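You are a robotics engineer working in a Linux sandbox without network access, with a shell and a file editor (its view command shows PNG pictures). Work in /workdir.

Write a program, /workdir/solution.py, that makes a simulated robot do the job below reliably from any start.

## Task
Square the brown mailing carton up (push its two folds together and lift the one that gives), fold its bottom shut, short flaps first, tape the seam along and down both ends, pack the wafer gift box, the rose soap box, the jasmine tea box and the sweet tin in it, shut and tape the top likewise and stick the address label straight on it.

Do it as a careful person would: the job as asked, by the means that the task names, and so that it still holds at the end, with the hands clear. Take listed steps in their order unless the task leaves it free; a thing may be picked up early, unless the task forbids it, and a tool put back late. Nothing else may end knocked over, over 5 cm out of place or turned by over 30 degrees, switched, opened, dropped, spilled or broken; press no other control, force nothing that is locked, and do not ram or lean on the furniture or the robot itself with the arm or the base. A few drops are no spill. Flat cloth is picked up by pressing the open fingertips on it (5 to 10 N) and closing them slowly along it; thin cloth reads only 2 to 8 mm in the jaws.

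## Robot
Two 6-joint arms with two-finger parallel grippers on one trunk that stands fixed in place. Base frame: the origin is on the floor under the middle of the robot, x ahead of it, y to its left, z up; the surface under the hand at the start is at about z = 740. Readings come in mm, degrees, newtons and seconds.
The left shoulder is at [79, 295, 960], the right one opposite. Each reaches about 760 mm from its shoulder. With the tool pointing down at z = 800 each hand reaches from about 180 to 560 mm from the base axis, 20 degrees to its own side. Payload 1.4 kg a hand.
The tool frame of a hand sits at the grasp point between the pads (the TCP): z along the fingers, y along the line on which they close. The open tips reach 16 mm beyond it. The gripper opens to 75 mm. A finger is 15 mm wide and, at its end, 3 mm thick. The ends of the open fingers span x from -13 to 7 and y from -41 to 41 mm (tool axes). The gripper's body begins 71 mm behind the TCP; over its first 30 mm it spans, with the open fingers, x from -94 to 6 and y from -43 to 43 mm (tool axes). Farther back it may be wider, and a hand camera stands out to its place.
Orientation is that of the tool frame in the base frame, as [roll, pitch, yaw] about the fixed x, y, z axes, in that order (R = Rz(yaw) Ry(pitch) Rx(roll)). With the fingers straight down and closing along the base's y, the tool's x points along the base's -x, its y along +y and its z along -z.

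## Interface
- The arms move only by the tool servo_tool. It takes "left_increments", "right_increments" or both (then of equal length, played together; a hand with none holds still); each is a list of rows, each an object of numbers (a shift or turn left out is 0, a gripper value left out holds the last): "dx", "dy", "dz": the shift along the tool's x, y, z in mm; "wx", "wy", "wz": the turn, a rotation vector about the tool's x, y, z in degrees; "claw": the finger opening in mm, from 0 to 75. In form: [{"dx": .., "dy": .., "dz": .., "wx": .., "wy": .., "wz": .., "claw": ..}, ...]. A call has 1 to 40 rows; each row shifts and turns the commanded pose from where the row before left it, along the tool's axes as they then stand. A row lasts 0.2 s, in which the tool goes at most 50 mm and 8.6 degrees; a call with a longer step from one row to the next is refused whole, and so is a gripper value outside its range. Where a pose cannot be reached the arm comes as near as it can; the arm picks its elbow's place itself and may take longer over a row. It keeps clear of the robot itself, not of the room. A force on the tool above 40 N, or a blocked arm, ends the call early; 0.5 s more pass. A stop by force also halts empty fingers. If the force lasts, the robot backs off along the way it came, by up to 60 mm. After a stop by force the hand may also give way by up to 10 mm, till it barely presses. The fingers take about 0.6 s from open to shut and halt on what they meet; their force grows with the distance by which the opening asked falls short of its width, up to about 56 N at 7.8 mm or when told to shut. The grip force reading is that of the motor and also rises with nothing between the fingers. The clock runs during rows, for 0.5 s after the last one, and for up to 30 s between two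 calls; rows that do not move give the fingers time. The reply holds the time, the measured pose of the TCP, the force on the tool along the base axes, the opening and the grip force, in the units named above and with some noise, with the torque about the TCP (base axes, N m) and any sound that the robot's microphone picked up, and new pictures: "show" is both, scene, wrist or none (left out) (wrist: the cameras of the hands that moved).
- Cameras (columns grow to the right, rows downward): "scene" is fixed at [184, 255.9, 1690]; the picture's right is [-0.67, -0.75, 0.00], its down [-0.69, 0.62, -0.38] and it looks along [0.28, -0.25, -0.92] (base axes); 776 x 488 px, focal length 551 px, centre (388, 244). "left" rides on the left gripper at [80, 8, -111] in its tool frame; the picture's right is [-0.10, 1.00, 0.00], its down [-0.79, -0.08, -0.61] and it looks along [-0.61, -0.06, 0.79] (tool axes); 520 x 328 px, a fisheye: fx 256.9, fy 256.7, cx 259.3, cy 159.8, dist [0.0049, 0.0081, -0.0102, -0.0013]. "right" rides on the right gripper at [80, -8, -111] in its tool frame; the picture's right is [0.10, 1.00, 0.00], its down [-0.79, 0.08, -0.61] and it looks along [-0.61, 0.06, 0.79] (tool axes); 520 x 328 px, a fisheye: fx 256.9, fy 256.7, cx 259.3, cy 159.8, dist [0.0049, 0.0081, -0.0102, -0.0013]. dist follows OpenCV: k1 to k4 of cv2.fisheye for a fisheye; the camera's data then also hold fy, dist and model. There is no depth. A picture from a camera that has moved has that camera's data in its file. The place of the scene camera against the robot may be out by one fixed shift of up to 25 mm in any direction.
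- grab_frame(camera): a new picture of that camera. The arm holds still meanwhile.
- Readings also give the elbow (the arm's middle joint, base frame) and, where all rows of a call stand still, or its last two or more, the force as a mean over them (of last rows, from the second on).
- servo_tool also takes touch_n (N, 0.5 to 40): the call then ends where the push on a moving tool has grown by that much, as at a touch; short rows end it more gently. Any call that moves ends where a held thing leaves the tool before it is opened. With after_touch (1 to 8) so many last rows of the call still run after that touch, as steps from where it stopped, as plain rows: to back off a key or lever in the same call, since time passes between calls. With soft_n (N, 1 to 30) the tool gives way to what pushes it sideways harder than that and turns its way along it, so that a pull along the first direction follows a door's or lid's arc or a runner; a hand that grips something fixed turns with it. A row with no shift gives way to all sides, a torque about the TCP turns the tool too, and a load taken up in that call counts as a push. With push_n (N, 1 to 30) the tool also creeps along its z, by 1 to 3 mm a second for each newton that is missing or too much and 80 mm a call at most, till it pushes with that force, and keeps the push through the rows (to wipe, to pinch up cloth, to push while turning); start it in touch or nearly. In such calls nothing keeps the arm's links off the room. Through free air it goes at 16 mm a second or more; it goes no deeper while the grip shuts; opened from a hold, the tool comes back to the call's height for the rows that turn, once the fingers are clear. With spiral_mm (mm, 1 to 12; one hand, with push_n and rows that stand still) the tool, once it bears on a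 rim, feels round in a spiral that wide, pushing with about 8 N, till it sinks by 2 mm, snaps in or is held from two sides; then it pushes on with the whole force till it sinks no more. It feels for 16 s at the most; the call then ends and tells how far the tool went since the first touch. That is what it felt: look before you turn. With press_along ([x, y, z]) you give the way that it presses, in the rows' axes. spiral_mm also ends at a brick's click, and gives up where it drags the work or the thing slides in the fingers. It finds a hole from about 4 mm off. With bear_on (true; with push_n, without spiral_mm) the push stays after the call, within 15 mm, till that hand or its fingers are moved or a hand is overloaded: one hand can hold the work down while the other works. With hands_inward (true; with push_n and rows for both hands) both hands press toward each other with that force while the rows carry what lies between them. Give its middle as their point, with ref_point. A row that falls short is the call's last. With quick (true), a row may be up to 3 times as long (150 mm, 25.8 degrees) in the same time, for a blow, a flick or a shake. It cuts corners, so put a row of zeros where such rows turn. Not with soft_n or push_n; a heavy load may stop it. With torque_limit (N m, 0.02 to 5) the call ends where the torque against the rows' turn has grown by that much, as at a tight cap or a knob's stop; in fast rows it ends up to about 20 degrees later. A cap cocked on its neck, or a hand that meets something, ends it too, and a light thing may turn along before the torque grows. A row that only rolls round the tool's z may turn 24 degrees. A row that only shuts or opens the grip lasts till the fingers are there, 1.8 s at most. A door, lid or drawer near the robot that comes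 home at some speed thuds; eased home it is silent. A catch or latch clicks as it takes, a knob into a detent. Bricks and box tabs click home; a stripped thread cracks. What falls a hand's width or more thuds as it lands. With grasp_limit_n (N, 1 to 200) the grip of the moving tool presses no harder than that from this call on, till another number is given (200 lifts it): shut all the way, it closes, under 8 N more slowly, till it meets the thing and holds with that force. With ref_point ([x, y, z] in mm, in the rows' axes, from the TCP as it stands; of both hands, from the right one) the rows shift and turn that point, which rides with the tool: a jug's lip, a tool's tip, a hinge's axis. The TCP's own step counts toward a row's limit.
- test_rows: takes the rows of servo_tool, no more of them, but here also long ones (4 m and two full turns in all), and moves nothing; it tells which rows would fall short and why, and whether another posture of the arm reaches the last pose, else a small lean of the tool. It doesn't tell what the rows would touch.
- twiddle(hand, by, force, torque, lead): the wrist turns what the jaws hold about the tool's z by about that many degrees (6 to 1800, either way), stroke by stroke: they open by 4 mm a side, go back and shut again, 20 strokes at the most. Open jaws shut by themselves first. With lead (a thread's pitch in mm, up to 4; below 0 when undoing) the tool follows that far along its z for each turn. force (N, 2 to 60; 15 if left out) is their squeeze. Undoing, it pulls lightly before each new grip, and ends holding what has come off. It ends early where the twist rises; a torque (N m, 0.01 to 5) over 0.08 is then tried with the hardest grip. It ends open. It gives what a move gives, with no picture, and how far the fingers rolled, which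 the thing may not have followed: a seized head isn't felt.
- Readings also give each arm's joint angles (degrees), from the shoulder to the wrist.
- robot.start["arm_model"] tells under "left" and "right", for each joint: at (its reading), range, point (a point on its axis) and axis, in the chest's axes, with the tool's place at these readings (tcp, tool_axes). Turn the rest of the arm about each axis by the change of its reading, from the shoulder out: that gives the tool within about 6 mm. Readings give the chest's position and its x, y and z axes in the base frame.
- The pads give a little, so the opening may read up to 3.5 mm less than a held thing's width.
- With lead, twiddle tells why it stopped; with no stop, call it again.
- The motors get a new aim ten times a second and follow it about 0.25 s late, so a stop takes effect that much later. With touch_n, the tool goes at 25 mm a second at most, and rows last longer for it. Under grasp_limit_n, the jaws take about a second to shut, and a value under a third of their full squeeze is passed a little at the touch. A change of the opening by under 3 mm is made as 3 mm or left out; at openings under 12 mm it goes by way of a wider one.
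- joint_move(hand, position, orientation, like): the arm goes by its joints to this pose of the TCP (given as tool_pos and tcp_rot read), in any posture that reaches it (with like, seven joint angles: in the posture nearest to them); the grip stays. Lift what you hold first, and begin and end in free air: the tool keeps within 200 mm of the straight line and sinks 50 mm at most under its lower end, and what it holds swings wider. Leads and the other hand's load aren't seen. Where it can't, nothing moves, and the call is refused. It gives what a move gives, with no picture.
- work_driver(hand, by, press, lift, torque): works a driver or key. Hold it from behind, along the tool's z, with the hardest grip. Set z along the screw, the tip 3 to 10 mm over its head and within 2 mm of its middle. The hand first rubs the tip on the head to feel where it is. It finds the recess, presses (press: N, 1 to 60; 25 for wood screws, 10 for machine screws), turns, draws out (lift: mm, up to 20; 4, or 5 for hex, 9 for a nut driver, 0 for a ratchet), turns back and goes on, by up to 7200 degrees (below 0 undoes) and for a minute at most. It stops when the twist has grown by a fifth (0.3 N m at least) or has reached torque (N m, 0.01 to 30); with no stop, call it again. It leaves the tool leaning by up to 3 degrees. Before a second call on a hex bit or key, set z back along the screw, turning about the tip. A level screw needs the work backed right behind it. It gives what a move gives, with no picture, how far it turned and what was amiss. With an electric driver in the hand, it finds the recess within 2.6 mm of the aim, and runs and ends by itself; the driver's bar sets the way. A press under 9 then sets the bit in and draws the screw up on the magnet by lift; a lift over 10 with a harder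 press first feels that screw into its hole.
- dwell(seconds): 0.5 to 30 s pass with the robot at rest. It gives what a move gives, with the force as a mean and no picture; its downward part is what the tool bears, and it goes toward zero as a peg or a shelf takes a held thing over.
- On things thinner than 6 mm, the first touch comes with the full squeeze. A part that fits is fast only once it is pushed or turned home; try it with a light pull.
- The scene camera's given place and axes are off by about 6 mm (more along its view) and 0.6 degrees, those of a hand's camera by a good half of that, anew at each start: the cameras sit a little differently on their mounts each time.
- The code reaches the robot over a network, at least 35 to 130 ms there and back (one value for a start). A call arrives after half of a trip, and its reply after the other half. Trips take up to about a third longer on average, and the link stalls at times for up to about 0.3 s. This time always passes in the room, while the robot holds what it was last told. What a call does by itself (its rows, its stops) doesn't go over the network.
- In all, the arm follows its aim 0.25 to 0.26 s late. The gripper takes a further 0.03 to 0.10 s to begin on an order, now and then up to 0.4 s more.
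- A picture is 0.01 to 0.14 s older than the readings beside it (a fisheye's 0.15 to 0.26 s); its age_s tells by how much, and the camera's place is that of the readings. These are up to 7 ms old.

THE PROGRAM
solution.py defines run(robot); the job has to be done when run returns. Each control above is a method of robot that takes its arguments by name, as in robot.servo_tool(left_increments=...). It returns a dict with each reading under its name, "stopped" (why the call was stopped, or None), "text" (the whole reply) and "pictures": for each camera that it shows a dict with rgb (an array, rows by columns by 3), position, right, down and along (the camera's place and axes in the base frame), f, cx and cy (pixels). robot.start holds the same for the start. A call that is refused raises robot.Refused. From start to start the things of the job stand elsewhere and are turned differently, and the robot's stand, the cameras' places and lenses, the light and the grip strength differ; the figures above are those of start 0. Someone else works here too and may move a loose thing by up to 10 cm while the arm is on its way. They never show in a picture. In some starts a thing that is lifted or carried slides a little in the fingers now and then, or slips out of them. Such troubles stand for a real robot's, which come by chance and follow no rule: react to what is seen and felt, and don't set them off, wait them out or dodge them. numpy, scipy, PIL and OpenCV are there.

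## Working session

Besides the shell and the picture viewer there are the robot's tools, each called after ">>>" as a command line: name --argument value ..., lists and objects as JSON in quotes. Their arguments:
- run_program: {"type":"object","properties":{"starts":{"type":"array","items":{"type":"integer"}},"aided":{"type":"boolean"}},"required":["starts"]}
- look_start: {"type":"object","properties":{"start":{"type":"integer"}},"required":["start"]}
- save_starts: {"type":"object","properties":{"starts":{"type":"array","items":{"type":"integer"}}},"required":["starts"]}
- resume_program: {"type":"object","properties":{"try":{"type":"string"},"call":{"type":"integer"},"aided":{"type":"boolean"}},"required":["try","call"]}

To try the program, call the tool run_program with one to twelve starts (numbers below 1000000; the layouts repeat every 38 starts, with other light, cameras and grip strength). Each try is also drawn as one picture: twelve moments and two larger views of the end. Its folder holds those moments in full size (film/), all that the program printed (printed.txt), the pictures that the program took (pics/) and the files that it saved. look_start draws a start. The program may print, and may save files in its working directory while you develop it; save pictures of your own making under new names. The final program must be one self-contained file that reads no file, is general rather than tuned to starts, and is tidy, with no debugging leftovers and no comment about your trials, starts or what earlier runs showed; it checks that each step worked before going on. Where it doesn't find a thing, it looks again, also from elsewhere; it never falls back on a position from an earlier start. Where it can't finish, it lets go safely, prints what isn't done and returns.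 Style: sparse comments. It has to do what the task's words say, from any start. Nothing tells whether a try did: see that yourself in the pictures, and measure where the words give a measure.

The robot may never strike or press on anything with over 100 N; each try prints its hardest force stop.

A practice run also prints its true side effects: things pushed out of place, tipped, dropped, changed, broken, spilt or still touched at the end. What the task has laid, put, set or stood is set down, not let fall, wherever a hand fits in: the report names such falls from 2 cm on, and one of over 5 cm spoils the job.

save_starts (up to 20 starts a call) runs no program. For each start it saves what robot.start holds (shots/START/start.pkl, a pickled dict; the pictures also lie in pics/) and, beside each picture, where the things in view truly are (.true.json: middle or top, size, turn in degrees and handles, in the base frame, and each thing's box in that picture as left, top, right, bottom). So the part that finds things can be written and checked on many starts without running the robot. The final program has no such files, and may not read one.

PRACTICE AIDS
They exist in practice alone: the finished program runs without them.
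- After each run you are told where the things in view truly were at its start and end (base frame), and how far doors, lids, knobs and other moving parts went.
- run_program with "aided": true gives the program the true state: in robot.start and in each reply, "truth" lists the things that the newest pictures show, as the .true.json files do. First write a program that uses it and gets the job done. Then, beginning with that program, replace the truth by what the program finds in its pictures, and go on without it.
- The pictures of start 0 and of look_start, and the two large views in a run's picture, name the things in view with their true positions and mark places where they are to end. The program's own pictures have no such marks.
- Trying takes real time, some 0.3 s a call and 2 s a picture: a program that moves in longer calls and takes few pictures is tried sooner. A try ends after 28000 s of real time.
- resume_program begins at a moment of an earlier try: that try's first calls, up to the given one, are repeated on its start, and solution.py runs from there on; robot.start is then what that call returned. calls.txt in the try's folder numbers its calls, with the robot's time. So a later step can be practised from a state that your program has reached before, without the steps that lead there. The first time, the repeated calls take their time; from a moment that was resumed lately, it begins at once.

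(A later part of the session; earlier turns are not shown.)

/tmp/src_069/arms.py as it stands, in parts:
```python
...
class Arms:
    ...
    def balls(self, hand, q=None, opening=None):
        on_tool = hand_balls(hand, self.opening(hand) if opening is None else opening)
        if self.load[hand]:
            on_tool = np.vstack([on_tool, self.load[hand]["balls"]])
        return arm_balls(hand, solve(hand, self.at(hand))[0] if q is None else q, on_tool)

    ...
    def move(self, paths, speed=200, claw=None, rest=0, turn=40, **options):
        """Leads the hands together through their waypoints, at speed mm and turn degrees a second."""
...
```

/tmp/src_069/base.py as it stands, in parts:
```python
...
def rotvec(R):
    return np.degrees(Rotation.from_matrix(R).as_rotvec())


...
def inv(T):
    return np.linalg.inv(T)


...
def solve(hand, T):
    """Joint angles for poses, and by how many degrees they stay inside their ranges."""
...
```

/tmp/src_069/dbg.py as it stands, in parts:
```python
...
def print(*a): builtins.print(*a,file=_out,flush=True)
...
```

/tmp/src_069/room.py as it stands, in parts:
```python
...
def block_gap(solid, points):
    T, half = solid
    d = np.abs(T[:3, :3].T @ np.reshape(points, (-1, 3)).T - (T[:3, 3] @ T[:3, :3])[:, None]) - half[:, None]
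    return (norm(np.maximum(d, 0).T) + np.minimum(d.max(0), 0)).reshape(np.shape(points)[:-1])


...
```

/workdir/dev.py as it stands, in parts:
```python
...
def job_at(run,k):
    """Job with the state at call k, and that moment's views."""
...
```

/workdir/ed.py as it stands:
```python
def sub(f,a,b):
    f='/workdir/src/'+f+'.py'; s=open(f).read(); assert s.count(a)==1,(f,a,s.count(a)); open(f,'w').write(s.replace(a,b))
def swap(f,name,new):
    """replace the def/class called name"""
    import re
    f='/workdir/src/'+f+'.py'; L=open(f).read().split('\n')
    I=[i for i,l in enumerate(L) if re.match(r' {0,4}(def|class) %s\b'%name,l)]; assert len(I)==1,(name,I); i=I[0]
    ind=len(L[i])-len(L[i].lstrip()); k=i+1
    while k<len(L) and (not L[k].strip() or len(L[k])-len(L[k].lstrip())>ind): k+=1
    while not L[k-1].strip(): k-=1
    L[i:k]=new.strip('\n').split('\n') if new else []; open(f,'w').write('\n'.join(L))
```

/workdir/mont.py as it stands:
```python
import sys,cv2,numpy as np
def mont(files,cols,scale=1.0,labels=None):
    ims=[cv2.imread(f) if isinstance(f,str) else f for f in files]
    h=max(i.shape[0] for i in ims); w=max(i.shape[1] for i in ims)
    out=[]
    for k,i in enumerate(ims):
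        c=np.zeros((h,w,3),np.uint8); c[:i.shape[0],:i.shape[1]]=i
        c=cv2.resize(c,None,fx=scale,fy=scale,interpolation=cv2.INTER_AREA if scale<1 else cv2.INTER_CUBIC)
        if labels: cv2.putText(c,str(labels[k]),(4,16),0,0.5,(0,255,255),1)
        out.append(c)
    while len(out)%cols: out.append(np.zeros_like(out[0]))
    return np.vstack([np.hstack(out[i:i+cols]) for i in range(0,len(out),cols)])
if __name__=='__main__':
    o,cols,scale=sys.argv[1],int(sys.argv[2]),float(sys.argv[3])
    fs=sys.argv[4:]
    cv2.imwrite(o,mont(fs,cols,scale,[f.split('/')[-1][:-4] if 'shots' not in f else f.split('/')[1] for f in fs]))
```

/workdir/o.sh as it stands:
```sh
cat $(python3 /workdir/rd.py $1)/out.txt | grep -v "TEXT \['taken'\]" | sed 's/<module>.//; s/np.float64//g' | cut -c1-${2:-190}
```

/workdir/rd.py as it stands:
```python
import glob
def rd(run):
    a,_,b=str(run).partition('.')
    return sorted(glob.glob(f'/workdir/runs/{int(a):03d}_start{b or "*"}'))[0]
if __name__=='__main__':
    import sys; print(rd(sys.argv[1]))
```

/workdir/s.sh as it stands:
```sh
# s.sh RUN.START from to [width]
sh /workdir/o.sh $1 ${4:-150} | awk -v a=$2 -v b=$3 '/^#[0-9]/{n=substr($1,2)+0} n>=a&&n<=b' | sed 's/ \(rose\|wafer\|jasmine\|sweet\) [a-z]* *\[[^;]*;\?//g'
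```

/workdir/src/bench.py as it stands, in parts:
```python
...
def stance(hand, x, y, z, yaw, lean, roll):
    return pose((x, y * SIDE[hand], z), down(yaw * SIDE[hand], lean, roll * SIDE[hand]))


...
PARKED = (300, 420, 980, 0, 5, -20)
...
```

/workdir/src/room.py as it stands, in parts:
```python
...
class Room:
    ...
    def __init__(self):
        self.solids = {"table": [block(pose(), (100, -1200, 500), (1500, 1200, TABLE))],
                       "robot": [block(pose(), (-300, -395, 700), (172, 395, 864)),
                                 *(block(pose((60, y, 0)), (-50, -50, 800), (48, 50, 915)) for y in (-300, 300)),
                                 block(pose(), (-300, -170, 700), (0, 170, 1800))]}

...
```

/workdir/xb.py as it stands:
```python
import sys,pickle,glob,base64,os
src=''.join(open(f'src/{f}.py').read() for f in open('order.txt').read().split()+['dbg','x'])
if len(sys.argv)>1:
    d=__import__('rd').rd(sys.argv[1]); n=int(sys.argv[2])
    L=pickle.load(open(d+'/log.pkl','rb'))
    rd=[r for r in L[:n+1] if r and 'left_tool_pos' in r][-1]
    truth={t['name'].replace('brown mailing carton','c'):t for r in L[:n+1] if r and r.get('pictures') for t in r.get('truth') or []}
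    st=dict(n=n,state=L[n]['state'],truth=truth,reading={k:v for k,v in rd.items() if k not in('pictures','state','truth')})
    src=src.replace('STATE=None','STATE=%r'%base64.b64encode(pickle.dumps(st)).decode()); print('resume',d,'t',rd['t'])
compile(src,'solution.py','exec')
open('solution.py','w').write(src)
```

>>> run_program --starts '[2,37,34,3,8]' --aided true

```text
start 2: the program ran to its end; ended at 53 s after 24 calls; force stops 0; side effects: pc label is still touched; picture: runs/069_start2/film.png
truly, at the start (base frame, mm): brown mailing carton middle [361.0, 17.0, 742.0], turned -87.0 degrees; wafer gift box middle [474.0, 210.0, 757.0], turned -13.0 degrees; brown mailing carton inside top [317.0, 15.0, 818.0], turned -87.0 degrees; rose soap box middle [538.0, -20.0, 755.0], turned -85.0 degrees; jasmine tea box middle [597.0, 94.0, 759.0], turned 45.0 degrees; sweet tin middle [561.0, -122.0, 757.0], turned -114.0 degrees; address label middle [279.0, 268.0, 815.0], turned -87.0 degrees; label feeder middle [305.0, 269.0, 777.0], turned -87.0 degrees; brown mailing carton back wall middle [368.0, -133.0, 751.0], turned to 178.0 degrees (shut 90.0, open 0.0); brown mailing carton back bottom flap middle [280.0, -137.0, 751.0], turned to 0.0 degrees (shut 90.0, open 0.0); brown mailing carton front bottom flap middle [272.0, 12.0, 742.0], turned to 0.0 degrees (shut 90.0, open 0.0); brown mailing carton left wall middle [360.0, 47.0, 748.0], turned to 2.0 degrees (shut 90.0, open 0.0); brown mailing carton left bottom flap middle [275.0, 43.0, 748.0], turned to 0.0 degrees (shut 90.0, open 0.0); brown mailing carton back top flap middle [457.0, -129.0, 751.0], turned to 0.0 degrees (shut 90.0, open 0.0); brown mailing carton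 left top flap middle [444.0, 51.0, 748.0], turned to 0.0 degrees (shut 90.0, open 0.0); brown mailing carton front top flap middle [450.0, 21.0, 742.0], turned to 0.0 degrees (shut 90.0, open 0.0)
truly, at the end (base frame, mm): brown mailing carton middle [361.0, 17.0, 742.0], turned -87.0 degrees; wafer gift box middle [474.0, 210.0, 757.0], turned -13.0 degrees; brown mailing carton inside top [317.0, 15.0, 818.0], turned -87.0 degrees; rose soap box middle [538.0, -20.0, 755.0], turned -85.0 degrees; jasmine tea box middle [597.0, 94.0, 759.0], turned 45.0 degrees; sweet tin middle [561.0, -122.0, 757.0], turned -114.0 degrees; address label middle [391.0, -61.0, 930.0], turned -142.0 degrees; brown mailing carton back wall middle [368.0, -133.0, 751.0], turned to 178.0 degrees (shut 90.0, open 0.0); red tape gun middle [395.0, -393.0, 769.0], turned 13.0 degrees; brown mailing carton left wall middle [360.0, 47.0, 748.0], turned to 2.0 degrees (shut 90.0, open 0.0); brown mailing carton back bottom flap middle [280.0, -137.0, 751.0], turned to 0.0 degrees (shut 90.0, open 0.0); brown mailing carton front bottom flap middle [272.0, 12.0, 742.0], turned to 0.0 degrees (shut 90.0, open 0.0); brown mailing carton right wall middle [370.0, -163.0, 744.0], turned to 2.0 degrees (shut 90.0, open 0.0); brown mailing carton left bottom flap middle [275.0, 43.0, 748.0], turned to 0.0 degrees (shut 90.0, open 0.0); brown mailing carton back top flap middle [457.0, -129.0, 751.0], turned to 0.0 degrees (shut 90.0, open 0.0); brown mailing carton front top flap middle [450.0, 21.0, 742.0], turned to 0.0 degrees (shut 90.0, open 0.0)
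truly, parts that move: brown mailing carton back wall turns from 90 (shut) to 0 (open) degrees: 178 at the start, 178 to 178 on the way, 178 at the end; brown mailing carton back bottom flap turns from 90 (shut) to 0 (open) degrees: 0 at the start, 0 to 0 on the way, 0 at the end; brown mailing carton front bottom flap turns from 90 (shut) to 0 (open) degrees: 0 at the start, 0 to 0 on the way, 0 at the end; brown mailing carton left wall turns from 90 (shut) to 0 (open) degrees: 2 at the start, 2 to 2 on the way, 2 at the end; brown mailing carton left bottom flap turns from 90 (shut) to 0 (open) degrees: 0 at the start, 0 to 0 on the way, 0 at the end; brown mailing carton back top flap turns from 90 (shut) to 0 (open) degrees: 0 at the start, 0 to 0 on the way, 0 at the end; brown mailing carton left top flap turns from 90 (shut) to 0 (open) degrees: 0 at the start, 0 to 0 on the way, 0 at the end; brown mailing carton front top flap turns from 90 (shut) to 0 (open) degrees: 0 at the start, 0 to 0 on the way, 0 at the end

start 37: the program ran to its end; ended at 53 s after 24 calls; force stops 0; side effects: pc label is still touched; picture: runs/069_start37/film.png
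truly, at the start (base frame, mm): brown mailing carton middle [347.0, 36.0, 742.0], turned -82.0 degrees; wafer gift box middle [563.0, 56.0, 757.0], turned -9.0 degrees; brown mailing carton inside top [303.0, 30.0, 818.0], turned -82.0 degrees; rose soap box middle [596.0, -41.0, 755.0], turned -91.0 degrees; jasmine tea box middle [523.0, 253.0, 759.0], turned 118.0 degrees; sweet tin middle [610.0, -156.0, 757.0], turned 28.0 degrees; address label middle [242.0, 279.0, 815.0], turned -82.0 degrees; label feeder middle [268.0, 282.0, 777.0], turned -82.0 degrees; brown mailing carton back bottom flap middle [280.0, -125.0, 751.0], turned to 0.0 degrees (shut 90.0, open 0.0); brown mailing carton back wall middle [368.0, -113.0, 751.0], turned to 178.0 degrees (shut 90.0, open 0.0); brown mailing carton back top flap middle [456.0, -100.0, 751.0], turned to 0.0 degrees (shut 90.0, open 0.0); brown mailing carton front bottom flap middle [259.0, 24.0, 742.0], turned to 0.0 degrees (shut 90.0, open 0.0); brown mailing carton left bottom flap middle [259.0, 54.0, 748.0], turned to 0.0 degrees (shut 90.0, open 0.0); brown mailing carton left wall middle [343.0, 66.0, 748.0], turned to 2.0 degrees (shut 90.0, open 0.0); brown mailing carton left top flap middle [427.0, 78.0, 748.0], turned to 0.0 degrees (shut 90.0, open 0.0); brown mailing carton front top flap middle [435.0, 48.0, 742.0], turned to 0.0 degrees (shut 90.0, open 0.0)
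truly, at the end (base frame, mm): wafer gift box middle [563.0, 56.0, 757.0], turned -9.0 degrees; brown mailing carton inside top [303.0, 30.0, 818.0], turned -82.0 degrees; rose soap box middle [596.0, -41.0, 755.0], turned -91.0 degrees; jasmine tea box middle [523.0, 253.0, 759.0], turned 118.0 degrees; sweet tin middle [610.0, -156.0, 757.0], turned 28.0 degrees; address label middle [386.0, -73.0, 939.0], turned -142.0 degrees; brown mailing carton back wall middle [368.0, -113.0, 751.0], turned to 178.0 degrees (shut 90.0, open 0.0); brown mailing carton back bottom flap middle [280.0, -125.0, 751.0], turned to 0.0 degrees (shut 90.0, open 0.0); brown mailing carton right wall middle [372.0, -143.0, 744.0], turned to 2.0 degrees (shut 90.0, open 0.0); brown mailing carton back top flap middle [456.0, -100.0, 751.0], turned to 0.0 degrees (shut 90.0, open 0.0); brown mailing carton right bottom flap middle [288.0, -154.0, 744.0], turned to -0.0 degrees (shut 90.0, open 0.0); red tape gun middle [418.0, -369.0, 769.0], turned 18.0 degrees; brown mailing carton left wall middle [343.0, 66.0, 748.0], turned to 2.0 degrees (shut 90.0, open 0.0); brown mailing carton front bottom flap middle [259.0, 24.0, 742.0], turned to 0.0 degrees (shut 90.0, open 0.0); brown mailing carton left bottom flap middle [259.0, 54.0, 748.0], turned to 0.0 degrees (shut 90.0, open 0.0); brown mailing carton front top flap middle [435.0, 48.0, 742.0], turned to 0.0 degrees (shut 90.0, open 0.0)
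truly, parts that move: brown mailing carton back bottom flap turns from 90 (shut) to 0 (open) degrees: 0 at the start, 0 to 0 on the way, 0 at the end; brown mailing carton back wall turns from 90 (shut) to 0 (open) degrees: 178 at the start, 178 to 178 on the way, 178 at the end; brown mailing carton back top flap turns from 90 (shut) to 0 (open) degrees: 0 at the start, 0 to 0 on the way, 0 at the end; brown mailing carton front bottom flap turns from 90 (shut) to 0 (open) degrees: 0 at the start, 0 to 0 on the way, 0 at the end; brown mailing carton left bottom flap turns from 90 (shut) to 0 (open) degrees: 0 at the start, 0 to 0 on the way, 0 at the end; brown mailing carton left wall turns from 90 (shut) to 0 (open) degrees: 2 at the start, 2 to 2 on the way, 2 at the end; brown mailing carton left top flap turns from 90 (shut) to 0 (open) degrees: 0 at the start, 0 to 0 on the way, 0 at the end; brown mailing carton front top flap turns from 90 (shut) to 0 (open) degrees: 0 at the start, 0 to 0 on the way, 0 at the end

start 34: the program ran to its end; ended at 52 s after 24 calls; force stops 0; side effects: pc label is still touched; picture: runs/069_start34/film.png
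truly, at the start (base frame, mm): brown mailing carton middle [349.0, 60.0, 742.0], turned -90.0 degrees; wafer gift box middle [521.0, 312.0, 757.0], turned -89.0 degrees; brown mailing carton inside top [304.0, 60.0, 818.0], turned -90.0 degrees; rose soap box middle [611.0, -18.0, 755.0], turned -41.0 degrees; jasmine tea box middle [679.0, 271.0, 759.0], turned 24.0 degrees; sweet tin middle [568.0, -200.0, 757.0], turned -70.0 degrees; address label middle [277.0, 275.0, 815.0], turned -67.0 degrees; label feeder middle [301.0, 285.0, 777.0], turned -67.0 degrees; brown mailing carton left wall middle [349.0, 90.0, 748.0], turned to 2.0 degrees (shut 90.0, open 0.0); brown mailing carton left bottom flap middle [264.0, 90.0, 748.0], turned to 0.0 degrees (shut 90.0, open 0.0); brown mailing carton left top flap middle [434.0, 90.0, 748.0], turned to 0.0 degrees (shut 90.0, open 0.0); brown mailing carton front bottom flap middle [260.0, 60.0, 742.0], turned to 0.0 degrees (shut 90.0, open 0.0); brown mailing carton front top flap middle [437.0, 60.0, 742.0], turned to 0.0 degrees (shut 90.0, open 0.0); red tape gun middle [507.0, -339.0, 769.0], turned -9.0 degrees; brown mailing carton back wall middle [348.0, -90.0, 751.0], turned to 178.0 degrees (shut 90.0, open 0.0); brown mailing carton back bottom flap middle [259.0, -90.0, 751.0], turned to 0.0 degrees (shut 90.0, open 0.0)
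truly, at the end (base frame, mm): brown mailing carton middle [349.0, 60.0, 742.0], turned -90.0 degrees; wafer gift box middle [521.0, 312.0, 757.0], turned -89.0 degrees; brown mailing carton inside top [304.0, 60.0, 818.0], turned -90.0 degrees; rose soap box middle [611.0, -18.0, 755.0], turned -41.0 degrees; jasmine tea box middle [679.0, 271.0, 759.0], turned 24.0 degrees; sweet tin middle [568.0, -200.0, 757.0], turned -70.0 degrees; address label middle [389.0, -54.0, 936.0], turned -142.0 degrees; brown mailing carton back wall middle [348.0, -90.0, 751.0], turned to 178.0 degrees (shut 90.0, open 0.0); brown mailing carton right wall middle [348.0, -120.0, 744.0], turned to 2.0 degrees (shut 90.0, open 0.0); brown mailing carton back top flap middle [437.0, -90.0, 751.0], turned to 0.0 degrees (shut 90.0, open 0.0); brown mailing carton back bottom flap middle [259.0, -90.0, 751.0], turned to 0.0 degrees (shut 90.0, open 0.0); brown mailing carton right top flap middle [433.0, -120.0, 744.0], turned to -0.0 degrees (shut 90.0, open 0.0); brown mailing carton right bottom flap middle [263.0, -120.0, 744.0], turned to -0.0 degrees (shut 90.0, open 0.0); brown mailing carton left wall middle [349.0, 90.0, 748.0], turned to 2.0 degrees (shut 90.0, open 0.0); brown mailing carton front top flap middle [437.0, 60.0, 742.0], turned to 0.0 degrees (shut 90.0, open 0.0); brown mailing carton front bottom flap middle [260.0, 60.0, 742.0], turned to 0.0 degrees (shut 90.0, open 0.0)
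truly, parts that move: brown mailing carton left wall turns from 90 (shut) to 0 (open) degrees: 2 at the start, 2 to 2 on the way, 2 at the end; brown mailing carton left bottom flap turns from 90 (shut) to 0 (open) degrees: 0 at the start, 0 to 0 on the way, 0 at the end; brown mailing carton left top flap turns from 90 (shut) to 0 (open) degrees: 0 at the start, 0 to 0 on the way, 0 at the end; brown mailing carton front bottom flap turns from 90 (shut) to 0 (open) degrees: 0 at the start, 0 to 0 on the way, 0 at the end; brown mailing carton front top flap turns from 90 (shut) to 0 (open) degrees: 0 at the start, 0 to 0 on the way, 0 at the end; brown mailing carton back wall turns from 90 (shut) to 0 (open) degrees: 178 at the start, 178 to 178 on the way, 178 at the end; brown mailing carton back bottom flap turns from 90 (shut) to 0 (open) degrees: 0 at the start, 0 to 0 on the way, 0 at the end; brown mailing carton back top flap turns from 90 (shut) to 0 (open) degrees: 0 at the start, 0 to 0 on the way, 0 at the end

start 3: the program ran to its end; ended at 51 s after 24 calls; force stops 0; side effects: pc label is still touched; picture: runs/069_start3/film.png
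truly, at the start (base frame, mm): brown mailing carton middle [300.0, -162.0, 742.0], turned -137.0 degrees; wafer gift box middle [483.0, 93.0, 757.0], turned -33.0 degrees; brown mailing carton inside top [270.0, -129.0, 818.0], turned -137.0 degrees; rose soap box middle [651.0, -125.0, 755.0], turned -125.0 degrees; jasmine tea box middle [475.0, -54.0, 759.0], turned 59.0 degrees; sweet tin middle [542.0, -131.0, 757.0], turned 173.0 degrees; address label middle [289.0, 137.0, 815.0], turned -119.0 degrees; brown mailing carton left top flap middle [380.0, -204.0, 748.0], turned to 0.0 degrees (shut 90.0, open 0.0); brown mailing carton front top flap middle [360.0, -227.0, 742.0], turned to 0.0 degrees (shut 90.0, open 0.0); brown mailing carton left wall middle [322.0, -141.0, 748.0], turned to 2.0 degrees (shut 90.0, open 0.0); brown mailing carton back top flap middle [250.0, -329.0, 751.0], turned to 0.0 degrees (shut 90.0, open 0.0); brown mailing carton back wall middle [190.0, -263.0, 751.0], turned to 178.0 degrees (shut 90.0, open 0.0); brown mailing carton left bottom flap middle [265.0, -79.0, 748.0], turned to 0.0 degrees (shut 90.0, open 0.0); brown mailing carton front bottom flap middle [240.0, -96.0, 742.0], turned to 0.0 degrees (shut 90.0, open 0.0); brown mailing carton back bottom flap middle [129.0, -198.0, 751.0], turned to 0.0 degrees (shut 90.0, open 0.0); carton leaflet middle [569.0, -411.0, 873.0], turned -116.0 degrees
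truly, at the end (base frame, mm): brown mailing carton middle [300.0, -162.0, 742.0], turned -137.0 degrees; wafer gift box middle [483.0, 93.0, 757.0], turned -33.0 degrees; brown mailing carton inside top [270.0, -129.0, 818.0], turned -137.0 degrees; rose soap box middle [651.0, -125.0, 755.0], turned -125.0 degrees; jasmine tea box middle [475.0, -54.0, 759.0], turned 59.0 degrees; sweet tin middle [542.0, -131.0, 757.0], turned 173.0 degrees; address label middle [361.0, -110.0, 935.0], turned -155.0 degrees; brown mailing carton left wall middle [322.0, -141.0, 748.0], turned to 2.0 degrees (shut 90.0, open 0.0); brown mailing carton left bottom flap middle [265.0, -79.0, 748.0], turned to 0.0 degrees (shut 90.0, open 0.0); brown mailing carton back top flap middle [250.0, -329.0, 751.0], turned to 0.0 degrees (shut 90.0, open 0.0); brown mailing carton right top flap middle [225.0, -346.0, 744.0], turned to -0.0 degrees (shut 90.0, open 0.0); brown mailing carton left top flap middle [380.0, -204.0, 748.0], turned to 0.0 degrees (shut 90.0, open 0.0); brown mailing carton front bottom flap middle [240.0, -96.0, 742.0], turned to 0.0 degrees (shut 90.0, open 0.0); brown mailing carton front top flap middle [360.0, -227.0, 742.0], turned to 0.0 degrees (shut 90.0, open 0.0); label feeder middle [312.0, 124.0, 777.0], turned -119.0 degrees; brown mailing carton back wall middle [190.0, -263.0, 751.0], turned to 178.0 degrees (shut 90.0, open 0.0)
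truly, parts that move: brown mailing carton left top flap turns from 90 (shut) to 0 (open) degrees: 0 at the start, 0 to 0 on the way, 0 at the end; brown mailing carton front top flap turns from 90 (shut) to 0 (open) degrees: 0 at the start, 0 to 0 on the way, 0 at the end; brown mailing carton left wall turns from 90 (shut) to 0 (open) degrees: 2 at the start, 2 to 2 on the way, 2 at the end; brown mailing carton back top flap turns from 90 (shut) to 0 (open) degrees: 0 at the start, 0 to 0 on the way, 0 at the end; brown mailing carton back wall turns from 90 (shut) to 0 (open) degrees: 178 at the start, 178 to 178 on the way, 178 at the end; brown mailing carton left bottom flap turns from 90 (shut) to 0 (open) degrees: 0 at the start, 0 to 0 on the way, 0 at the end; brown mailing carton front bottom flap turns from 90 (shut) to 0 (open) degrees: 0 at the start, 0 to 0 on the way, 0 at the end; brown mailing carton back bottom flap turns from 90 (shut) to 0 (open) degrees: 0 at the start, 0 to 0 on the way, 0 at the end

start 8: the program ran to its end; ended at 51 s after 25 calls; force stops 0; side effects: pc label is still touched; picture: runs/069_start8/film.png
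truly, at the start (base frame, mm): wafer gift box middle [562.0, 222.0, 757.0], turned 35.0 degrees; brown mailing carton inside top [303.0, 75.0, 818.0], turned -102.0 degrees; rose soap box middle [528.0, -236.0, 755.0], turned -178.0 degrees; jasmine tea box middle [536.0, -5.0, 759.0], turned -138.0 degrees; sweet tin middle [594.0, -145.0, 757.0], turned 17.0 degrees; address label middle [372.0, 271.0, 815.0], turned -82.0 degrees; label feeder middle [398.0, 275.0, 777.0], turned -82.0 degrees; red tape gun middle [347.0, -395.0, 769.0], turned -12.0 degrees; brown mailing carton left wall middle [353.0, 95.0, 748.0], turned to 2.0 degrees (shut 90.0, open 0.0); brown mailing carton left bottom flap middle [270.0, 113.0, 748.0], turned to 0.0 degrees (shut 90.0, open 0.0); brown mailing carton left top flap middle [436.0, 77.0, 748.0], turned to 0.0 degrees (shut 90.0, open 0.0); brown mailing carton front bottom flap middle [259.0, 84.0, 742.0], turned to 0.0 degrees (shut 90.0, open 0.0); brown mailing carton front top flap middle [433.0, 47.0, 742.0], turned to 0.0 degrees (shut 90.0, open 0.0); brown mailing carton back wall middle [315.0, -81.0, 751.0], turned to 178.0 degrees (shut 90.0, open 0.0); brown mailing carton back bottom flap middle [228.0, -62.0, 751.0], turned to 0.0 degrees (shut 90.0, open 0.0); brown mailing carton back top flap middle [401.0, -100.0, 751.0], turned to 0.0 degrees (shut 90.0, open 0.0)
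truly, at the end (base frame, mm): brown mailing carton middle [346.0, 66.0, 742.0], turned -102.0 degrees; wafer gift box middle [562.0, 222.0, 757.0], turned 35.0 degrees; brown mailing carton inside top [303.0, 75.0, 818.0], turned -102.0 degrees; rose soap box middle [528.0, -236.0, 755.0], turned -178.0 degrees; jasmine tea box middle [536.0, -5.0, 759.0], turned -138.0 degrees; sweet tin middle [594.0, -145.0, 757.0], turned 17.0 degrees; address label middle [391.0, -65.0, 932.0], turned -143.0 degrees; red tape gun middle [347.0, -395.0, 769.0], turned -12.0 degrees; brown mailing carton back wall middle [315.0, -81.0, 751.0], turned to 178.0 degrees (shut 90.0, open 0.0); brown mailing carton back top flap middle [401.0, -100.0, 751.0], turned to 0.0 degrees (shut 90.0, open 0.0); brown mailing carton right wall middle [308.0, -110.0, 744.0], turned to 2.0 degrees (shut 90.0, open 0.0); brown mailing carton right top flap middle [391.0, -128.0, 744.0], turned to -0.0 degrees (shut 90.0, open 0.0); brown mailing carton back bottom flap middle [228.0, -62.0, 751.0], turned to 0.0 degrees (shut 90.0, open 0.0); brown mailing carton right bottom flap middle [225.0, -92.0, 744.0], turned to -0.0 degrees (shut 90.0, open 0.0); brown mailing carton front top flap middle [433.0, 47.0, 742.0], turned to 0.0 degrees (shut 90.0, open 0.0); brown mailing carton left wall middle [353.0, 95.0, 748.0], turned to 2.0 degrees (shut 90.0, open 0.0)
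truly, parts that move: brown mailing carton left wall turns from 90 (shut) to 0 (open) degrees: 2 at the start, 2 to 2 on the way, 2 at the end; brown mailing carton left bottom flap turns from 90 (shut) to 0 (open) degrees: 0 at the start, 0 to 0 on the way, 0 at the end; brown mailing carton left top flap turns from 90 (shut) to 0 (open) degrees: 0 at the start, 0 to 0 on the way, 0 at the end; brown mailing carton front bottom flap turns from 90 (shut) to 0 (open) degrees: 0 at the start, 0 to 0 on the way, 0 at the end; brown mailing carton front top flap turns from 90 (shut) to 0 (open) degrees: 0 at the start, 0 to 0 on the way, 0 at the end; brown mailing carton back wall turns from 90 (shut) to 0 (open) degrees: 178 at the start, 178 to 178 on the way, 178 at the end; brown mailing carton back bottom flap turns from 90 (shut) to 0 (open) degrees: 0 at the start, 0 to 0 on the way, 0 at the end; brown mailing carton back top flap turns from 90 (shut) to 0 (open) degrees: 0 at the start, 0 to 0 on the way, 0 at the end
```

```bash
cd /workdir && for s in 2 37 34 3 8; do echo "## $s"; sh o.sh 69.$s 130 | grep -E "chose|label|TEXT" | grep -v "^    T\|^#" ; done; sh s.sh 69.8 9 22 110 | grep "^#"; sh s.sh 69.37 9 22 110 | grep "^#"
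```

```text
## 2
   label [-0.3 -0.1 -0. ] 125 1.0
   chose take the label 10.4 (80 -15 -1 50) (33, 0.8s)
   label held [-16.1 -12.    1.3   2.2   3.7] 28 0.7777777777777778
label expected [396.2 -69.2 933.8] [('address label', [391.0, -61.0, 930.0], -142.0), ('label feeder', [305.0, 269.0, 777.0], -87.
## 37
   label [-0.5 -0.2  0.1] 102 1.0
   chose take the label 2.9 (80 -30 -1 50) (48, 0.3s)
   label held [-30.9 -12.3  -1.3   3.5  16.3] 29 0.90625
label expected [397.9 -80.5 936.3] [('address label', [386.0, -73.0, 939.0], -142.0), ('label feeder', [268.0, 282.0, 777.0], -82.
## 34
   label [-0.4 -0.1 -0. ] 123 0.9919354838709677
   chose take the label 11.3 (55 -15 -1 20) (1, 0.0s)
   label held [-16.4 -10.9   1.6   4.9  10.4] 30 0.8333333333333334
label expected [398.9 -68.2 936.5] [('address label', [389.0, -54.0, 936.0], -142.0), ('label feeder', [301.0, 285.0, 777.0], -67.
## 3
   label [-0.6  0.4  0.2] 98 0.8909090909090909
   chose take the label 12.4 (55 -15 1 20) (2, 0.0s)
   label held [-14.8  -8.5  -5.1  -2.5   6.3] 18 0.6666666666666666
label expected [ 366.  -119.5  936.2] [('address label', [361.0, -110.0, 935.0], -155.0), ('label feeder', [312.0, 124.0, 777.0], 
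## 8
   label [-0.3 -0.3 -0. ] 137 1.0
   chose take the label 23.8 (55 -15 -1 20) (1, 0.0s)
   label held [-16.4 -10.9  -0.6   3.2   2.1] 30 0.8333333333333334
label expected [394.6 -68.2 936.2] [('address label', [391.0, -65.0, 932.0], -143.0), ('label feeder', [398.0, 275.0, 777.0], -82.
#9 take_label/settle l t 37.7 [330 218 843] e [-6 -2  1] F [-0.9  2.6  0.9] op 58.1
#10 take_label/settle l t 38.6 [330 219 841] e [-7 -1  0] F [ 0.1  1.2 -0.2] op 58.1
#11 take_label/settle l t 39.7 [332 217 842] e [-6 -2  0] F [0.5 0.7 0.8] op 58.1
#12 take_label l t 41.1 [342 232 829] e [-7 -2 -3] F [-0.4 -1.5 -1.3] op 58.1
#14 take_label l t 42.1 [341 232 836] e [-5 -1 -1] F [ 1.7 -2.2 -1.3] op 38.1
#16 take_label l t 43.2 [338 233 841] e [-5 -1  0] F [ 1.7 -1.4 -2.2] op 17.1
#18 take_label l t 44.8 [338 234 843] e [-5 -3 -1] F [ 0.1 -1.4 -0.3] op 0.3
#19 take_label/grip l t 45.5 [338 234 843] e [-5 -3 -1] F [-0.5 -1.4 -0.1] op 0.3
#21 take_label l t 48.1 [353 238 931] e [-4 -2 -3] F [ 0.5 -0.4 -0.8] op 0.3
#9 take_label/settle l t 37.8 [214 231 844] e [-4 -4  4] F [0.6 0.2 0.9] op 58.1
#10 take_label/settle l t 38.8 [215 231 841] e [-5 -3  4] F [0.2 0.6 1.4] op 58.1
#11 take_label l t 40.1 [211 251 830] e [-5 -5  1] F [ 0.8 -2.3 -0.7] op 58.1
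#13 take_label l t 41.8 [212 247 840] e [-7 -3  2] F [ 0.8 -1.   0.1] op 38.1
#15 take_label l t 43.5 [220 243 847] e [-4 -3  2] F [ 1.4 -1.  -0.7] op 17.0
#17 take_label l t 45.6 [227 245 850] e [-1 -3  3] F [ 1.7 -0.3 -0.6] op 0.4
#18 take_label/grip l t 46.4 [227 245 850] e [-1 -3  3] F [ 0.8 -0.6 -0.8] op 0.4
#20 take_label l t 49.0 [239 246 939] e [-3 -4  1] F [-0.3 -0.3 -0.3] op 0.4
#22 travel l t 53.2 [350 -70 982] e [-1 -3  7] F [-0.1  0.7  0.1] op 0.4
```

```bash
cd /workdir && export OMP_NUM_THREADS=1 && cat > src/x.py <<'E'
def main(j):
    import re
    a=j.arms
    a.move({h:stance(h,*PARKED) for h in HANDS},claw=56,rest=2)
    for h in HANDS:
      for x,z,yaw,lean in [(-40,775,-90,0),(30,775,-90,0),(100,775,-90,0),(150,775,-90,0),(30,775,-30,0),(100,775,-30,0),(30,775,-180,-20),(100,775,-180,-20),(30,775,-30,35),(120,775,-30,35),(30,830,-90,0),(30,775,-90,35)]:
        T=np.array([a.sent[h],stance(h,250,570,940,yaw/2*-1,lean,0),stance(h,x,590,900,-yaw,lean,0)]+[stance(h,x,y,z,-yaw,lean,0) for y in range(590,400,-5)])
        st=inv(T[:-1])@T[1:]; v=np.hstack([st[:,:3,3],rotvec(st[:,:3,:3])]).tolist()
        r=P.r.test_rows(**{h+'_increments':[dict(zip(("dx","dy","dz","wx","wy","wz"),u)) for u in v]})
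        m=re.search(r'\(row (\d+): ([^;]*)',r['text'])
        if not m: print(h,x,z,yaw,lean,'free',r['text'][:50]); continue
        k=int(m.group(1)); q,sp=solve(h,T[k]); b=a.balls(h,q); g=np.min([block_gap(s,b[0])-b[1] for s in j.room.solids['robot']],0)
        print('probe',h,x,z,yaw,lean,'row',k,'y',int(T[k,1,3]),'spare',int(sp),'gap',int(g.min()),'ball',g.argmin(),np.int_(b[0][g.argmin()]),m.group(2)[:40])
E
python3 xb.py && python3 dry.py 20 | tail -3
```

```text
=== end at call 1
spot None
['#1 <module>/dry r t 1.8 [ 300 -420  981] e [0 0 1] F [-0.1 -0.5 -0.3] op 56.0']
```

>>> run_program --starts '[20]'

```text
start 20: the program ran to its end; ended at 3 s after 25 calls; force stops 0; side effects: none; picture: runs/070_start20/film.png
truly, at the start (base frame, mm): brown mailing carton middle [344.0, -204.0, 742.0], turned -118.0 degrees; wafer gift box middle [519.0, -77.0, 757.0], turned -130.0 degrees; brown mailing carton inside top [305.0, -183.0, 818.0], turned -118.0 degrees; rose soap box middle [691.0, -105.0, 755.0], turned -166.0 degrees; jasmine tea box middle [529.0, -284.0, 759.0], turned -142.0 degrees; sweet tin middle [565.0, -192.0, 757.0], turned -130.0 degrees; address label middle [423.0, 86.0, 815.0], turned -153.0 degrees; brown mailing carton back wall middle [273.0, -336.0, 751.0], turned to 178.0 degrees (shut 90.0, open 0.0); brown mailing carton back bottom flap middle [195.0, -294.0, 751.0], turned to 0.0 degrees (shut 90.0, open 0.0); brown mailing carton left wall middle [358.0, -178.0, 748.0], turned to 2.0 degrees (shut 90.0, open 0.0); brown mailing carton back top flap middle [352.0, -378.0, 751.0], turned to 0.0 degrees (shut 90.0, open 0.0); brown mailing carton front bottom flap middle [266.0, -162.0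, 742.0], turned to 0.0 degrees (shut 90.0, open 0.0); brown mailing carton left bottom flap middle [283.0, -137.0, 748.0], turned to 0.0 degrees (shut 90.0, open 0.0); brown mailing carton front top flap middle [422.0, -246.0, 742.0], turned to 0.0 degrees (shut 90.0, open 0.0); brown mailing carton left top flap middle [433.0, -218.0, 748.0], turned to 0.0 degrees (shut 90.0, open 0.0); red tape gun middle [209.0, -505.0, 769.0], turned -23.0 degrees
truly, at the end (base frame, mm): brown mailing carton middle [344.0, -204.0, 742.0], turned -118.0 degrees; wafer gift box middle [519.0, -77.0, 757.0], turned -130.0 degrees; brown mailing carton inside top [305.0, -183.0, 818.0], turned -118.0 degrees; rose soap box middle [691.0, -105.0, 755.0], turned -166.0 degrees; jasmine tea box middle [529.0, -284.0, 759.0], turned -142.0 degrees; sweet tin middle [565.0, -192.0, 757.0], turned -130.0 degrees; address label middle [423.0, 86.0, 815.0], turned -153.0 degrees; brown mailing carton back top flap middle [352.0, -378.0, 751.0], turned to 0.0 degrees (shut 90.0, open 0.0); brown mailing carton right top flap middle [334.0, -403.0, 744.0], turned to -0.0 degrees (shut 90.0, open 0.0); red tape gun middle [209.0, -505.0, 769.0], turned -23.0 degrees; brown mailing carton back wall middle [273.0, -336.0, 751.0], turned to 178.0 degrees (shut 90.0, open 0.0); brown mailing carton right wall middle [259.0, -363.0, 744.0], turned to 2.0 degrees (shut 90.0, open 0.0); brown mailing carton back bottom flap middle [195.0, -294.0, 751.0], turned to 0.0 degrees (shut 90.0, open 0.0); brown mailing carton front top flap middle [422.0, -246.0, 742.0], turned to 0.0 degrees (shut 90.0, open 0.0); carton leaflet middle [588.0, -506.0, 873.0], turned -121.0 degrees; brown mailing carton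 left top flap middle [433.0, -218.0, 748.0], turned to 0.0 degrees (shut 90.0, open 0.0)
truly, parts that move: brown mailing carton back wall turns from 90 (shut) to 0 (open) degrees: 178 at the start, 178 to 178 on the way, 178 at the end; brown mailing carton back bottom flap turns from 90 (shut) to 0 (open) degrees: 0 at the start, 0 to 0 on the way, 0 at the end; brown mailing carton left wall turns from 90 (shut) to 0 (open) degrees: 2 at the start, 2 to 2 on the way, 2 at the end; brown mailing carton back top flap turns from 90 (shut) to 0 (open) degrees: 0 at the start, 0 to 0 on the way, 0 at the end; brown mailing carton front bottom flap turns from 90 (shut) to 0 (open) degrees: 0 at the start, 0 to 0 on the way, 0 at the end; brown mailing carton left bottom flap turns from 90 (shut) to 0 (open) degrees: 0 at the start, 0 to 0 on the way, 0 at the end; brown mailing carton front top flap turns from 90 (shut) to 0 (open) degrees: 0 at the start, 0 to 0 on the way, 0 at the end; brown mailing carton left top flap turns from 90 (shut) to 0 (open) degrees: 0 at the start, 0 to 0 on the way, 0 at the end
```

```bash
cd /workdir && cat runs/070_start20/out.txt | cut -c1-150
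```

```text
#1 _run_code/<module> l t 1.8 [300 420 981] e [0 0 1] F [-1.6 -1.6 -1.1] op 56.0
#1 _run_code/<module> r t 1.8 [ 299 -420  981] e [-1  0  1] F [-2.2  1.6 -1.6] op 56.0
probe left -40 775 -90 0 row 34 y 435 spare 24 gap 15 ball 26 [-48 347 898] the arm would meet the robot's body
probe left 30 775 -90 0 row 28 y 465 spare 25 gap 8 ball 26 [ 21 377 897] the arm would meet the robot's body
probe left 100 775 -90 0 row 27 y 470 spare 27 gap 13 ball 26 [ 91 382 898] the arm would meet the robot's body
probe left 150 775 -90 0 row 34 y 435 spare 23 gap 15 ball 26 [142 347 898] the arm would meet the robot's body
probe left 30 775 -30 0 row 26 y 475 spare 22 gap 35 ball 26 [-50 437 898] the arm would meet the robot's body
probe left 100 775 -30 0 row 26 y 475 spare 25 gap 35 ball 26 [ 19 437 898] the arm would meet the robot's body
probe left 30 775 -180 -20 row 1 y 570 spare -3 gap 44 ball 35 [  88  354 1011] joint 4 at its end (1 is at the shoulder
probe left 100 775 -180 -20 row 1 y 570 spare -3 gap 44 ball 35 [  88  354 1011] joint 4 at its end (1 is at the shoulder
probe left 30 775 -30 35 row 22 y 495 spare 18 gap 16 ball 26 [-97 430 825] the arm would meet the robot's body
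probe left 120 775 -30 35 row 20 y 505 spare 10 gap 26 ball 26 [ -7 440 825] the arm would meet the robot's body
probe left 30 830 -90 0 row 30 y 455 spare 28 gap 22 ball 26 [ 22 366 953] the arm would meet the robot's body
probe left 30 775 -90 35 row 4 y 585 spare 18 gap 28 ball 26 [ 21 442 825] the arm would meet the robot's body
probe right -40 775 -90 0 row 34 y -435 spare 24 gap 15 ball 26 [ -48 -347  898] the arm would meet the robot's body
probe right 30 775 -90 0 row 27 y -470 spare 26 gap 13 ball 26 [  21 -382  898] the arm would meet the robot's body
probe right 100 775 -90 0 row 26 y -475 spare 28 gap 15 ball 26 [  92 -387  898] the arm would meet the robot's body
probe right 150 775 -90 0 row 34 y -435 spare 23 gap 15 ball 26 [ 142 -347  898] the arm would meet the robot's body
probe right 30 775 -30 0 row 25 y -480 spare 23 gap 39 ball 26 [ -50 -442  897] the arm would meet the robot's body
probe right 100 775 -30 0 row 25 y -480 spare 26 gap 39 ball 26 [  19 -442  898] the arm would meet the robot's body
probe right 30 775 -180 -20 row 1 y -570 spare -3 gap 44 ball 35 [  88 -354 1011] joint 4 at its end (1 is at the shoulder
probe right 100 775 -180 -20 row 1 y -570 spare -3 gap 44 ball 35 [  88 -354 1011] joint 4 at its end (1 is at the shoulder
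probe right 30 775 -30 35 row 22 y -495 spare 18 gap 16 ball 26 [ -97 -430  825] the arm would meet the robot's body
probe right 120 775 -30 35 row 20 y -505 spare 10 gap 26 ball 26 [  -7 -440  825] the arm would meet the robot's body
probe right 30 830 -90 0 row 30 y -455 spare 28 gap 22 ball 26 [  22 -366  953] the arm would meet the robot's body
probe right 30 775 -90 35 row 4 y -585 spare 18 gap 28 ball 26 [  21 -442  825] the arm would meet the robot's body
=== end at call 1
```

```bash
cd /workdir && export OMP_NUM_THREADS=1
cat > /tmp/e.py <<'E'
from ed import *
sub('room','(-300, -395, 700), (172, 395, 864)','(-300, -425, 700), (172, 425, 864)')
sub('room','(-50, -50, 800), (48, 50, 915)','(-50, -60, 800), (48, 60, 915)')
E
python3 - < /tmp/e.py; for r in 68.25 68.3 64.14; do echo "## $r"; sh o.sh $r 170 | grep -B4 "TROUBLE.*turn the carton" | head -12; done;  sh o.sh 68.3 | grep "^===" | cut -c1-130 | tail -22
```

```text
## 68.25
   carton [(665, 0.76, 128, 0)] [476 -41] 22 [ 0 -1  0 -1  0]
   chose turn the carton -9.6 (0.0 22.974101589854058 22.974101589854058 31.438989308803627 108.8) (4, 0.1s)
      ease left -1: spare 40 at 12 [-23  12 133   6 113 -63]; carton's inside -18 at [ 3 11]; other 999
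      ease right -10: spare -2 at 0 [  4  62  23  89  51 -22]; carton's inside -30 at [6 0]; other 999
=== TROUBLE in pack: no room or reach to turn the carton [turn/choose/choose] at call 309 (no readings)
--
   carton [(775, 0.89, 134, 0)] [473 -42] 22 [ 1 -4  0  1  1]
   chose turn the carton -7.1 (0.0 22.600002391056734 22.600002391056734 31.438989308803627 108.8) (4, 0.0s)
      ease left -1: spare 40 at 12 [-23  12 133   6 113 -63]; carton's inside -18 at [ 3 11]; other 999
      ease right -7: spare -1 at 0 [  4  60  27  87  51 -22]; carton's inside -30 at [7 0]; other 999
=== TROUBLE in pack: no room or reach to turn the carton [turn/choose/choose] at call 317 (no readings)
--
## 68.3
   carton [(752, 0.75, 139, 0)] [ 396 -142] 21 [ 1 52 86 51 84]
   chose turn the carton -8.1 (0.0 21.583090047483864 21.583090047483864 20.0 108.8) (4, 0.0s)
      ease left 27: spare 44 at 0 [-35  10  96  42 109 -62]; carton's inside -21 at [ 3 11]; other 999
      ease right -8: spare -6 at 0 [ -8  38  54  93  51 -37]; carton's inside -60 at [10 11]; other 999
=== TROUBLE in seal: no room or reach to turn the carton [turn/choose/choose] at call 278 (no readings)
--
   carton [(756, 0.76, 138, 0)] [ 395 -142] 21 [ 1 52 86 51 84]
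   chose turn the carton -8.1 (0.0 21.596991965253665 21.596991965253665 20.0 108.8) (4, 0.1s)
      ease left 27: spare 44 at 0 [-35  10  97  42 109 -62]; carton's inside -23 at [ 3 11]; other 999
      ease right -8: spare -6 at 0 [ -8  38  54  93  51 -37]; carton's inside -62 at [10  1]; other 999
=== TROUBLE in seal: no room or reach to turn the carton [turn/choose/choose] at call 285 (no readings)
--
## 64.14
   carton [(835, 0.88, 137, 0)] [448 -83] 40 [-2 37 87 52 89]
   chose turn the carton -15.7 (0.0 40.83191525976679 28.0 20.0 108.8) (4, 0.1s)
      ease left 27: spare 42 at 0 [-24  10  96  45 113 -59]; robot 54 at [ 3 33]; other 999
      ease right -16: spare -17 at 0 [  0  56  23 101  50 -35]; robot 34 at [ 0 33]; other 999
=== TROUBLE in seal: no room or reach to turn the carton [turn/choose/choose] at call 214 (no readings)
=== 0 survey [] done at call 5 (no readings)
=== 1 make_room [] done at call 72 (no readings)
=== 2 square_up [] round at call 88
=== 2 square_up [] done at call 88
=== 3 stand_up ['bottom'] round at call 99
=== 3 stand_up ['bottom'] done at call 103 (no readings)
=== 4 seal ['bottom'] round at call 112
=== TROUBLE in seal: a pose was out of reach [tack/take_gun/pick] at call 151
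=== 4 seal ['bottom'] round at call 160
=== TROUBLE in seal: a pose was out of reach [tack/take_gun/pick] at call 201
=== 4 seal ['bottom'] round at call 210
=== 4 seal ['bottom'] round at call 228
=== TROUBLE in seal: a pose was out of reach [tack/take_gun/pick/hover/travel] at call 266
=== 4 seal ['bottom'] round at call 275
=== TROUBLE in seal: no room or reach to turn the carton [turn/choose/choose] at call 278 (no readings)
=== 4 seal ['bottom'] round at call 282
=== TROUBLE in seal: no room or reach to turn the carton [turn/choose/choose] at call 285 (no readings)
=== 4 seal ['bottom'] round at call 289
=== TROUBLE in seal: no room or reach to turn the carton [turn/choose/choose] at call 292 (no readings)
=== 4 seal ['bottom'] round at call 296
=== TROUBLE in seal: no room or reach to turn the carton [turn/choose/choose] at call 299 (no readings)
=== end at call 299 (no readings)
```

```bash
cd /workdir && export OMP_NUM_THREADS=1 && sh o.sh 68.25 150 | grep -v "^      gun\|^#" | sed -n '/5 tip_over.*done/,/TROUBLE/p' | sed 's/ \(rose\|wafer\|jasmine\|sweet\) [a-z]* *\[[^;]*;\?//g' | grep -v "rose\|wafer\|sweet\|jasm\|   gun\|feeder" | uniq | head -30; python3 - <<'E'
from dev import *
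j,V=job_at('68.25',309); print(j.spot[:2,3])
E
```

```text
=== 5 tip_over [] done at call 214 (no readings)
   carton [(840, 0.81, 152, 0)] [442 -59] 0 [0 0 0 0 0]
   chose stand the carton up 20.6 (0 25 45 left) (2, 0.0s)
=== 6 stand_up ['top'] round at call 221
    T btf=-5 ftf=1 lbf=90 ltf=1 lw=88 rtf=0 rw=88 swe
   carton [(336, 0.47, 117, 0), (325, 0.41, 115, 0), (327, 0.4, 113, 0)] [460 -45] 25 [ 0  1  0 -5 -2]
=== 6 stand_up ['top'] done at call 225 (no readings)
  
    T bbf=90 btf=-5 bw=91 fbf=90 lbf=90 lw=88 rbf=90 rw=88
    T bbf=90 btf=-5 bw=91 fbf=90 lbf=90 rbf=90 rw=88 c inside [465 -41 782] 116.0 ; 
    T bbf=90 btf=-5 bw=91 fbf=90 lbf=90 lw=88 rbf=90 rw=88 c inside [465 -41 782] 116.0 ;
    T bbf=90 btf=-5 bw=91 fbf=90 lbf=90 rbf=90 rw=88 c inside [465 -41 782] 116.0 ; 
    T bbf=90 btf=-5 bw=91 fbf=90 lbf=90 lw=88 rbf=90 rw=88 c inside [465 -41 782] 116.0 ;
    T bbf=90 btf=-5 bw=91 fbf=90 lbf=90 rbf=90 rw=88 c inside [465 -41 782] 116.0 ; 
    T bbf=90 btf=-5 bw=91 fbf=90 lbf=90 lw=88 rbf=90 rw=88 c inside [465 -41 782] 116.0 ;
    T bbf=90 btf=-5 bw=91 fbf=90 lbf=90 rbf=90 rw=88 c inside [465 -41 782] 116.0 ; 
    T bbf=90 btf=-5 bw=91 fbf=90 lbf=90 lw=88 rbf=90 rw=88 c inside [465 -41 782] 116.0 ;
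    T bbf=90 btf=-5 bw=91 fbf=90 lbf=90 rbf=90 rw=88 c inside [465 -41 782] 116.0 ; 
    T bbf=90 btf=-5 bw=91 fbf=90 lbf=90 lw=88 rbf=90 rw=88 c inside [465 -41 782] 116.0 ;
    T bbf=90 btf=-5 bw=91 fbf=90 lbf=90 rbf=90 rw=88 c inside [465 -41 782] 116.0 ; 
    T bbf=90 btf=-5 bw=91 fbf=90 lbf=90 lw=88 rbf=90 rw=88 c inside [465 -41 782] 116.0 ;
    T bbf=90 btf=-5 bw=91 fbf=90 lbf=90 lw=88 rbf=90 rw=88
    T bbf=90 btf=-5 bw=91 fbf=90 lbf=90 rbf=90 rtf=0 rw=88
    T bbf=90 fbf=90 ftf=1 lbf=90 ltf=1 lw=88 rbf=90 rw=88 c inside [473 -45 748] 113.0 ;
   carton [(665, 0.76, 128, 0)] [476 -41] 22 [ 0 -1  0 -1  0]
   chose turn the carton -9.6 (0.0 22.974101589854058 22.974101589854058 31.438989308803627 108.8) (4, 0.1s)
      ease left -1: spare 40 at 12 [-23  12 133   6 113 -63]; carton's inside -18 at [ 3 11]; other 999
      ease right -10: spare -2 at 0 [  4  62  23  89  51 -22]; carton's inside -30 at [6 0]; other 999
=== TROUBLE in pack: no room or reach to turn the carton [turn/choose/choose] at call 309 (no readings)
[410. -60.]
```

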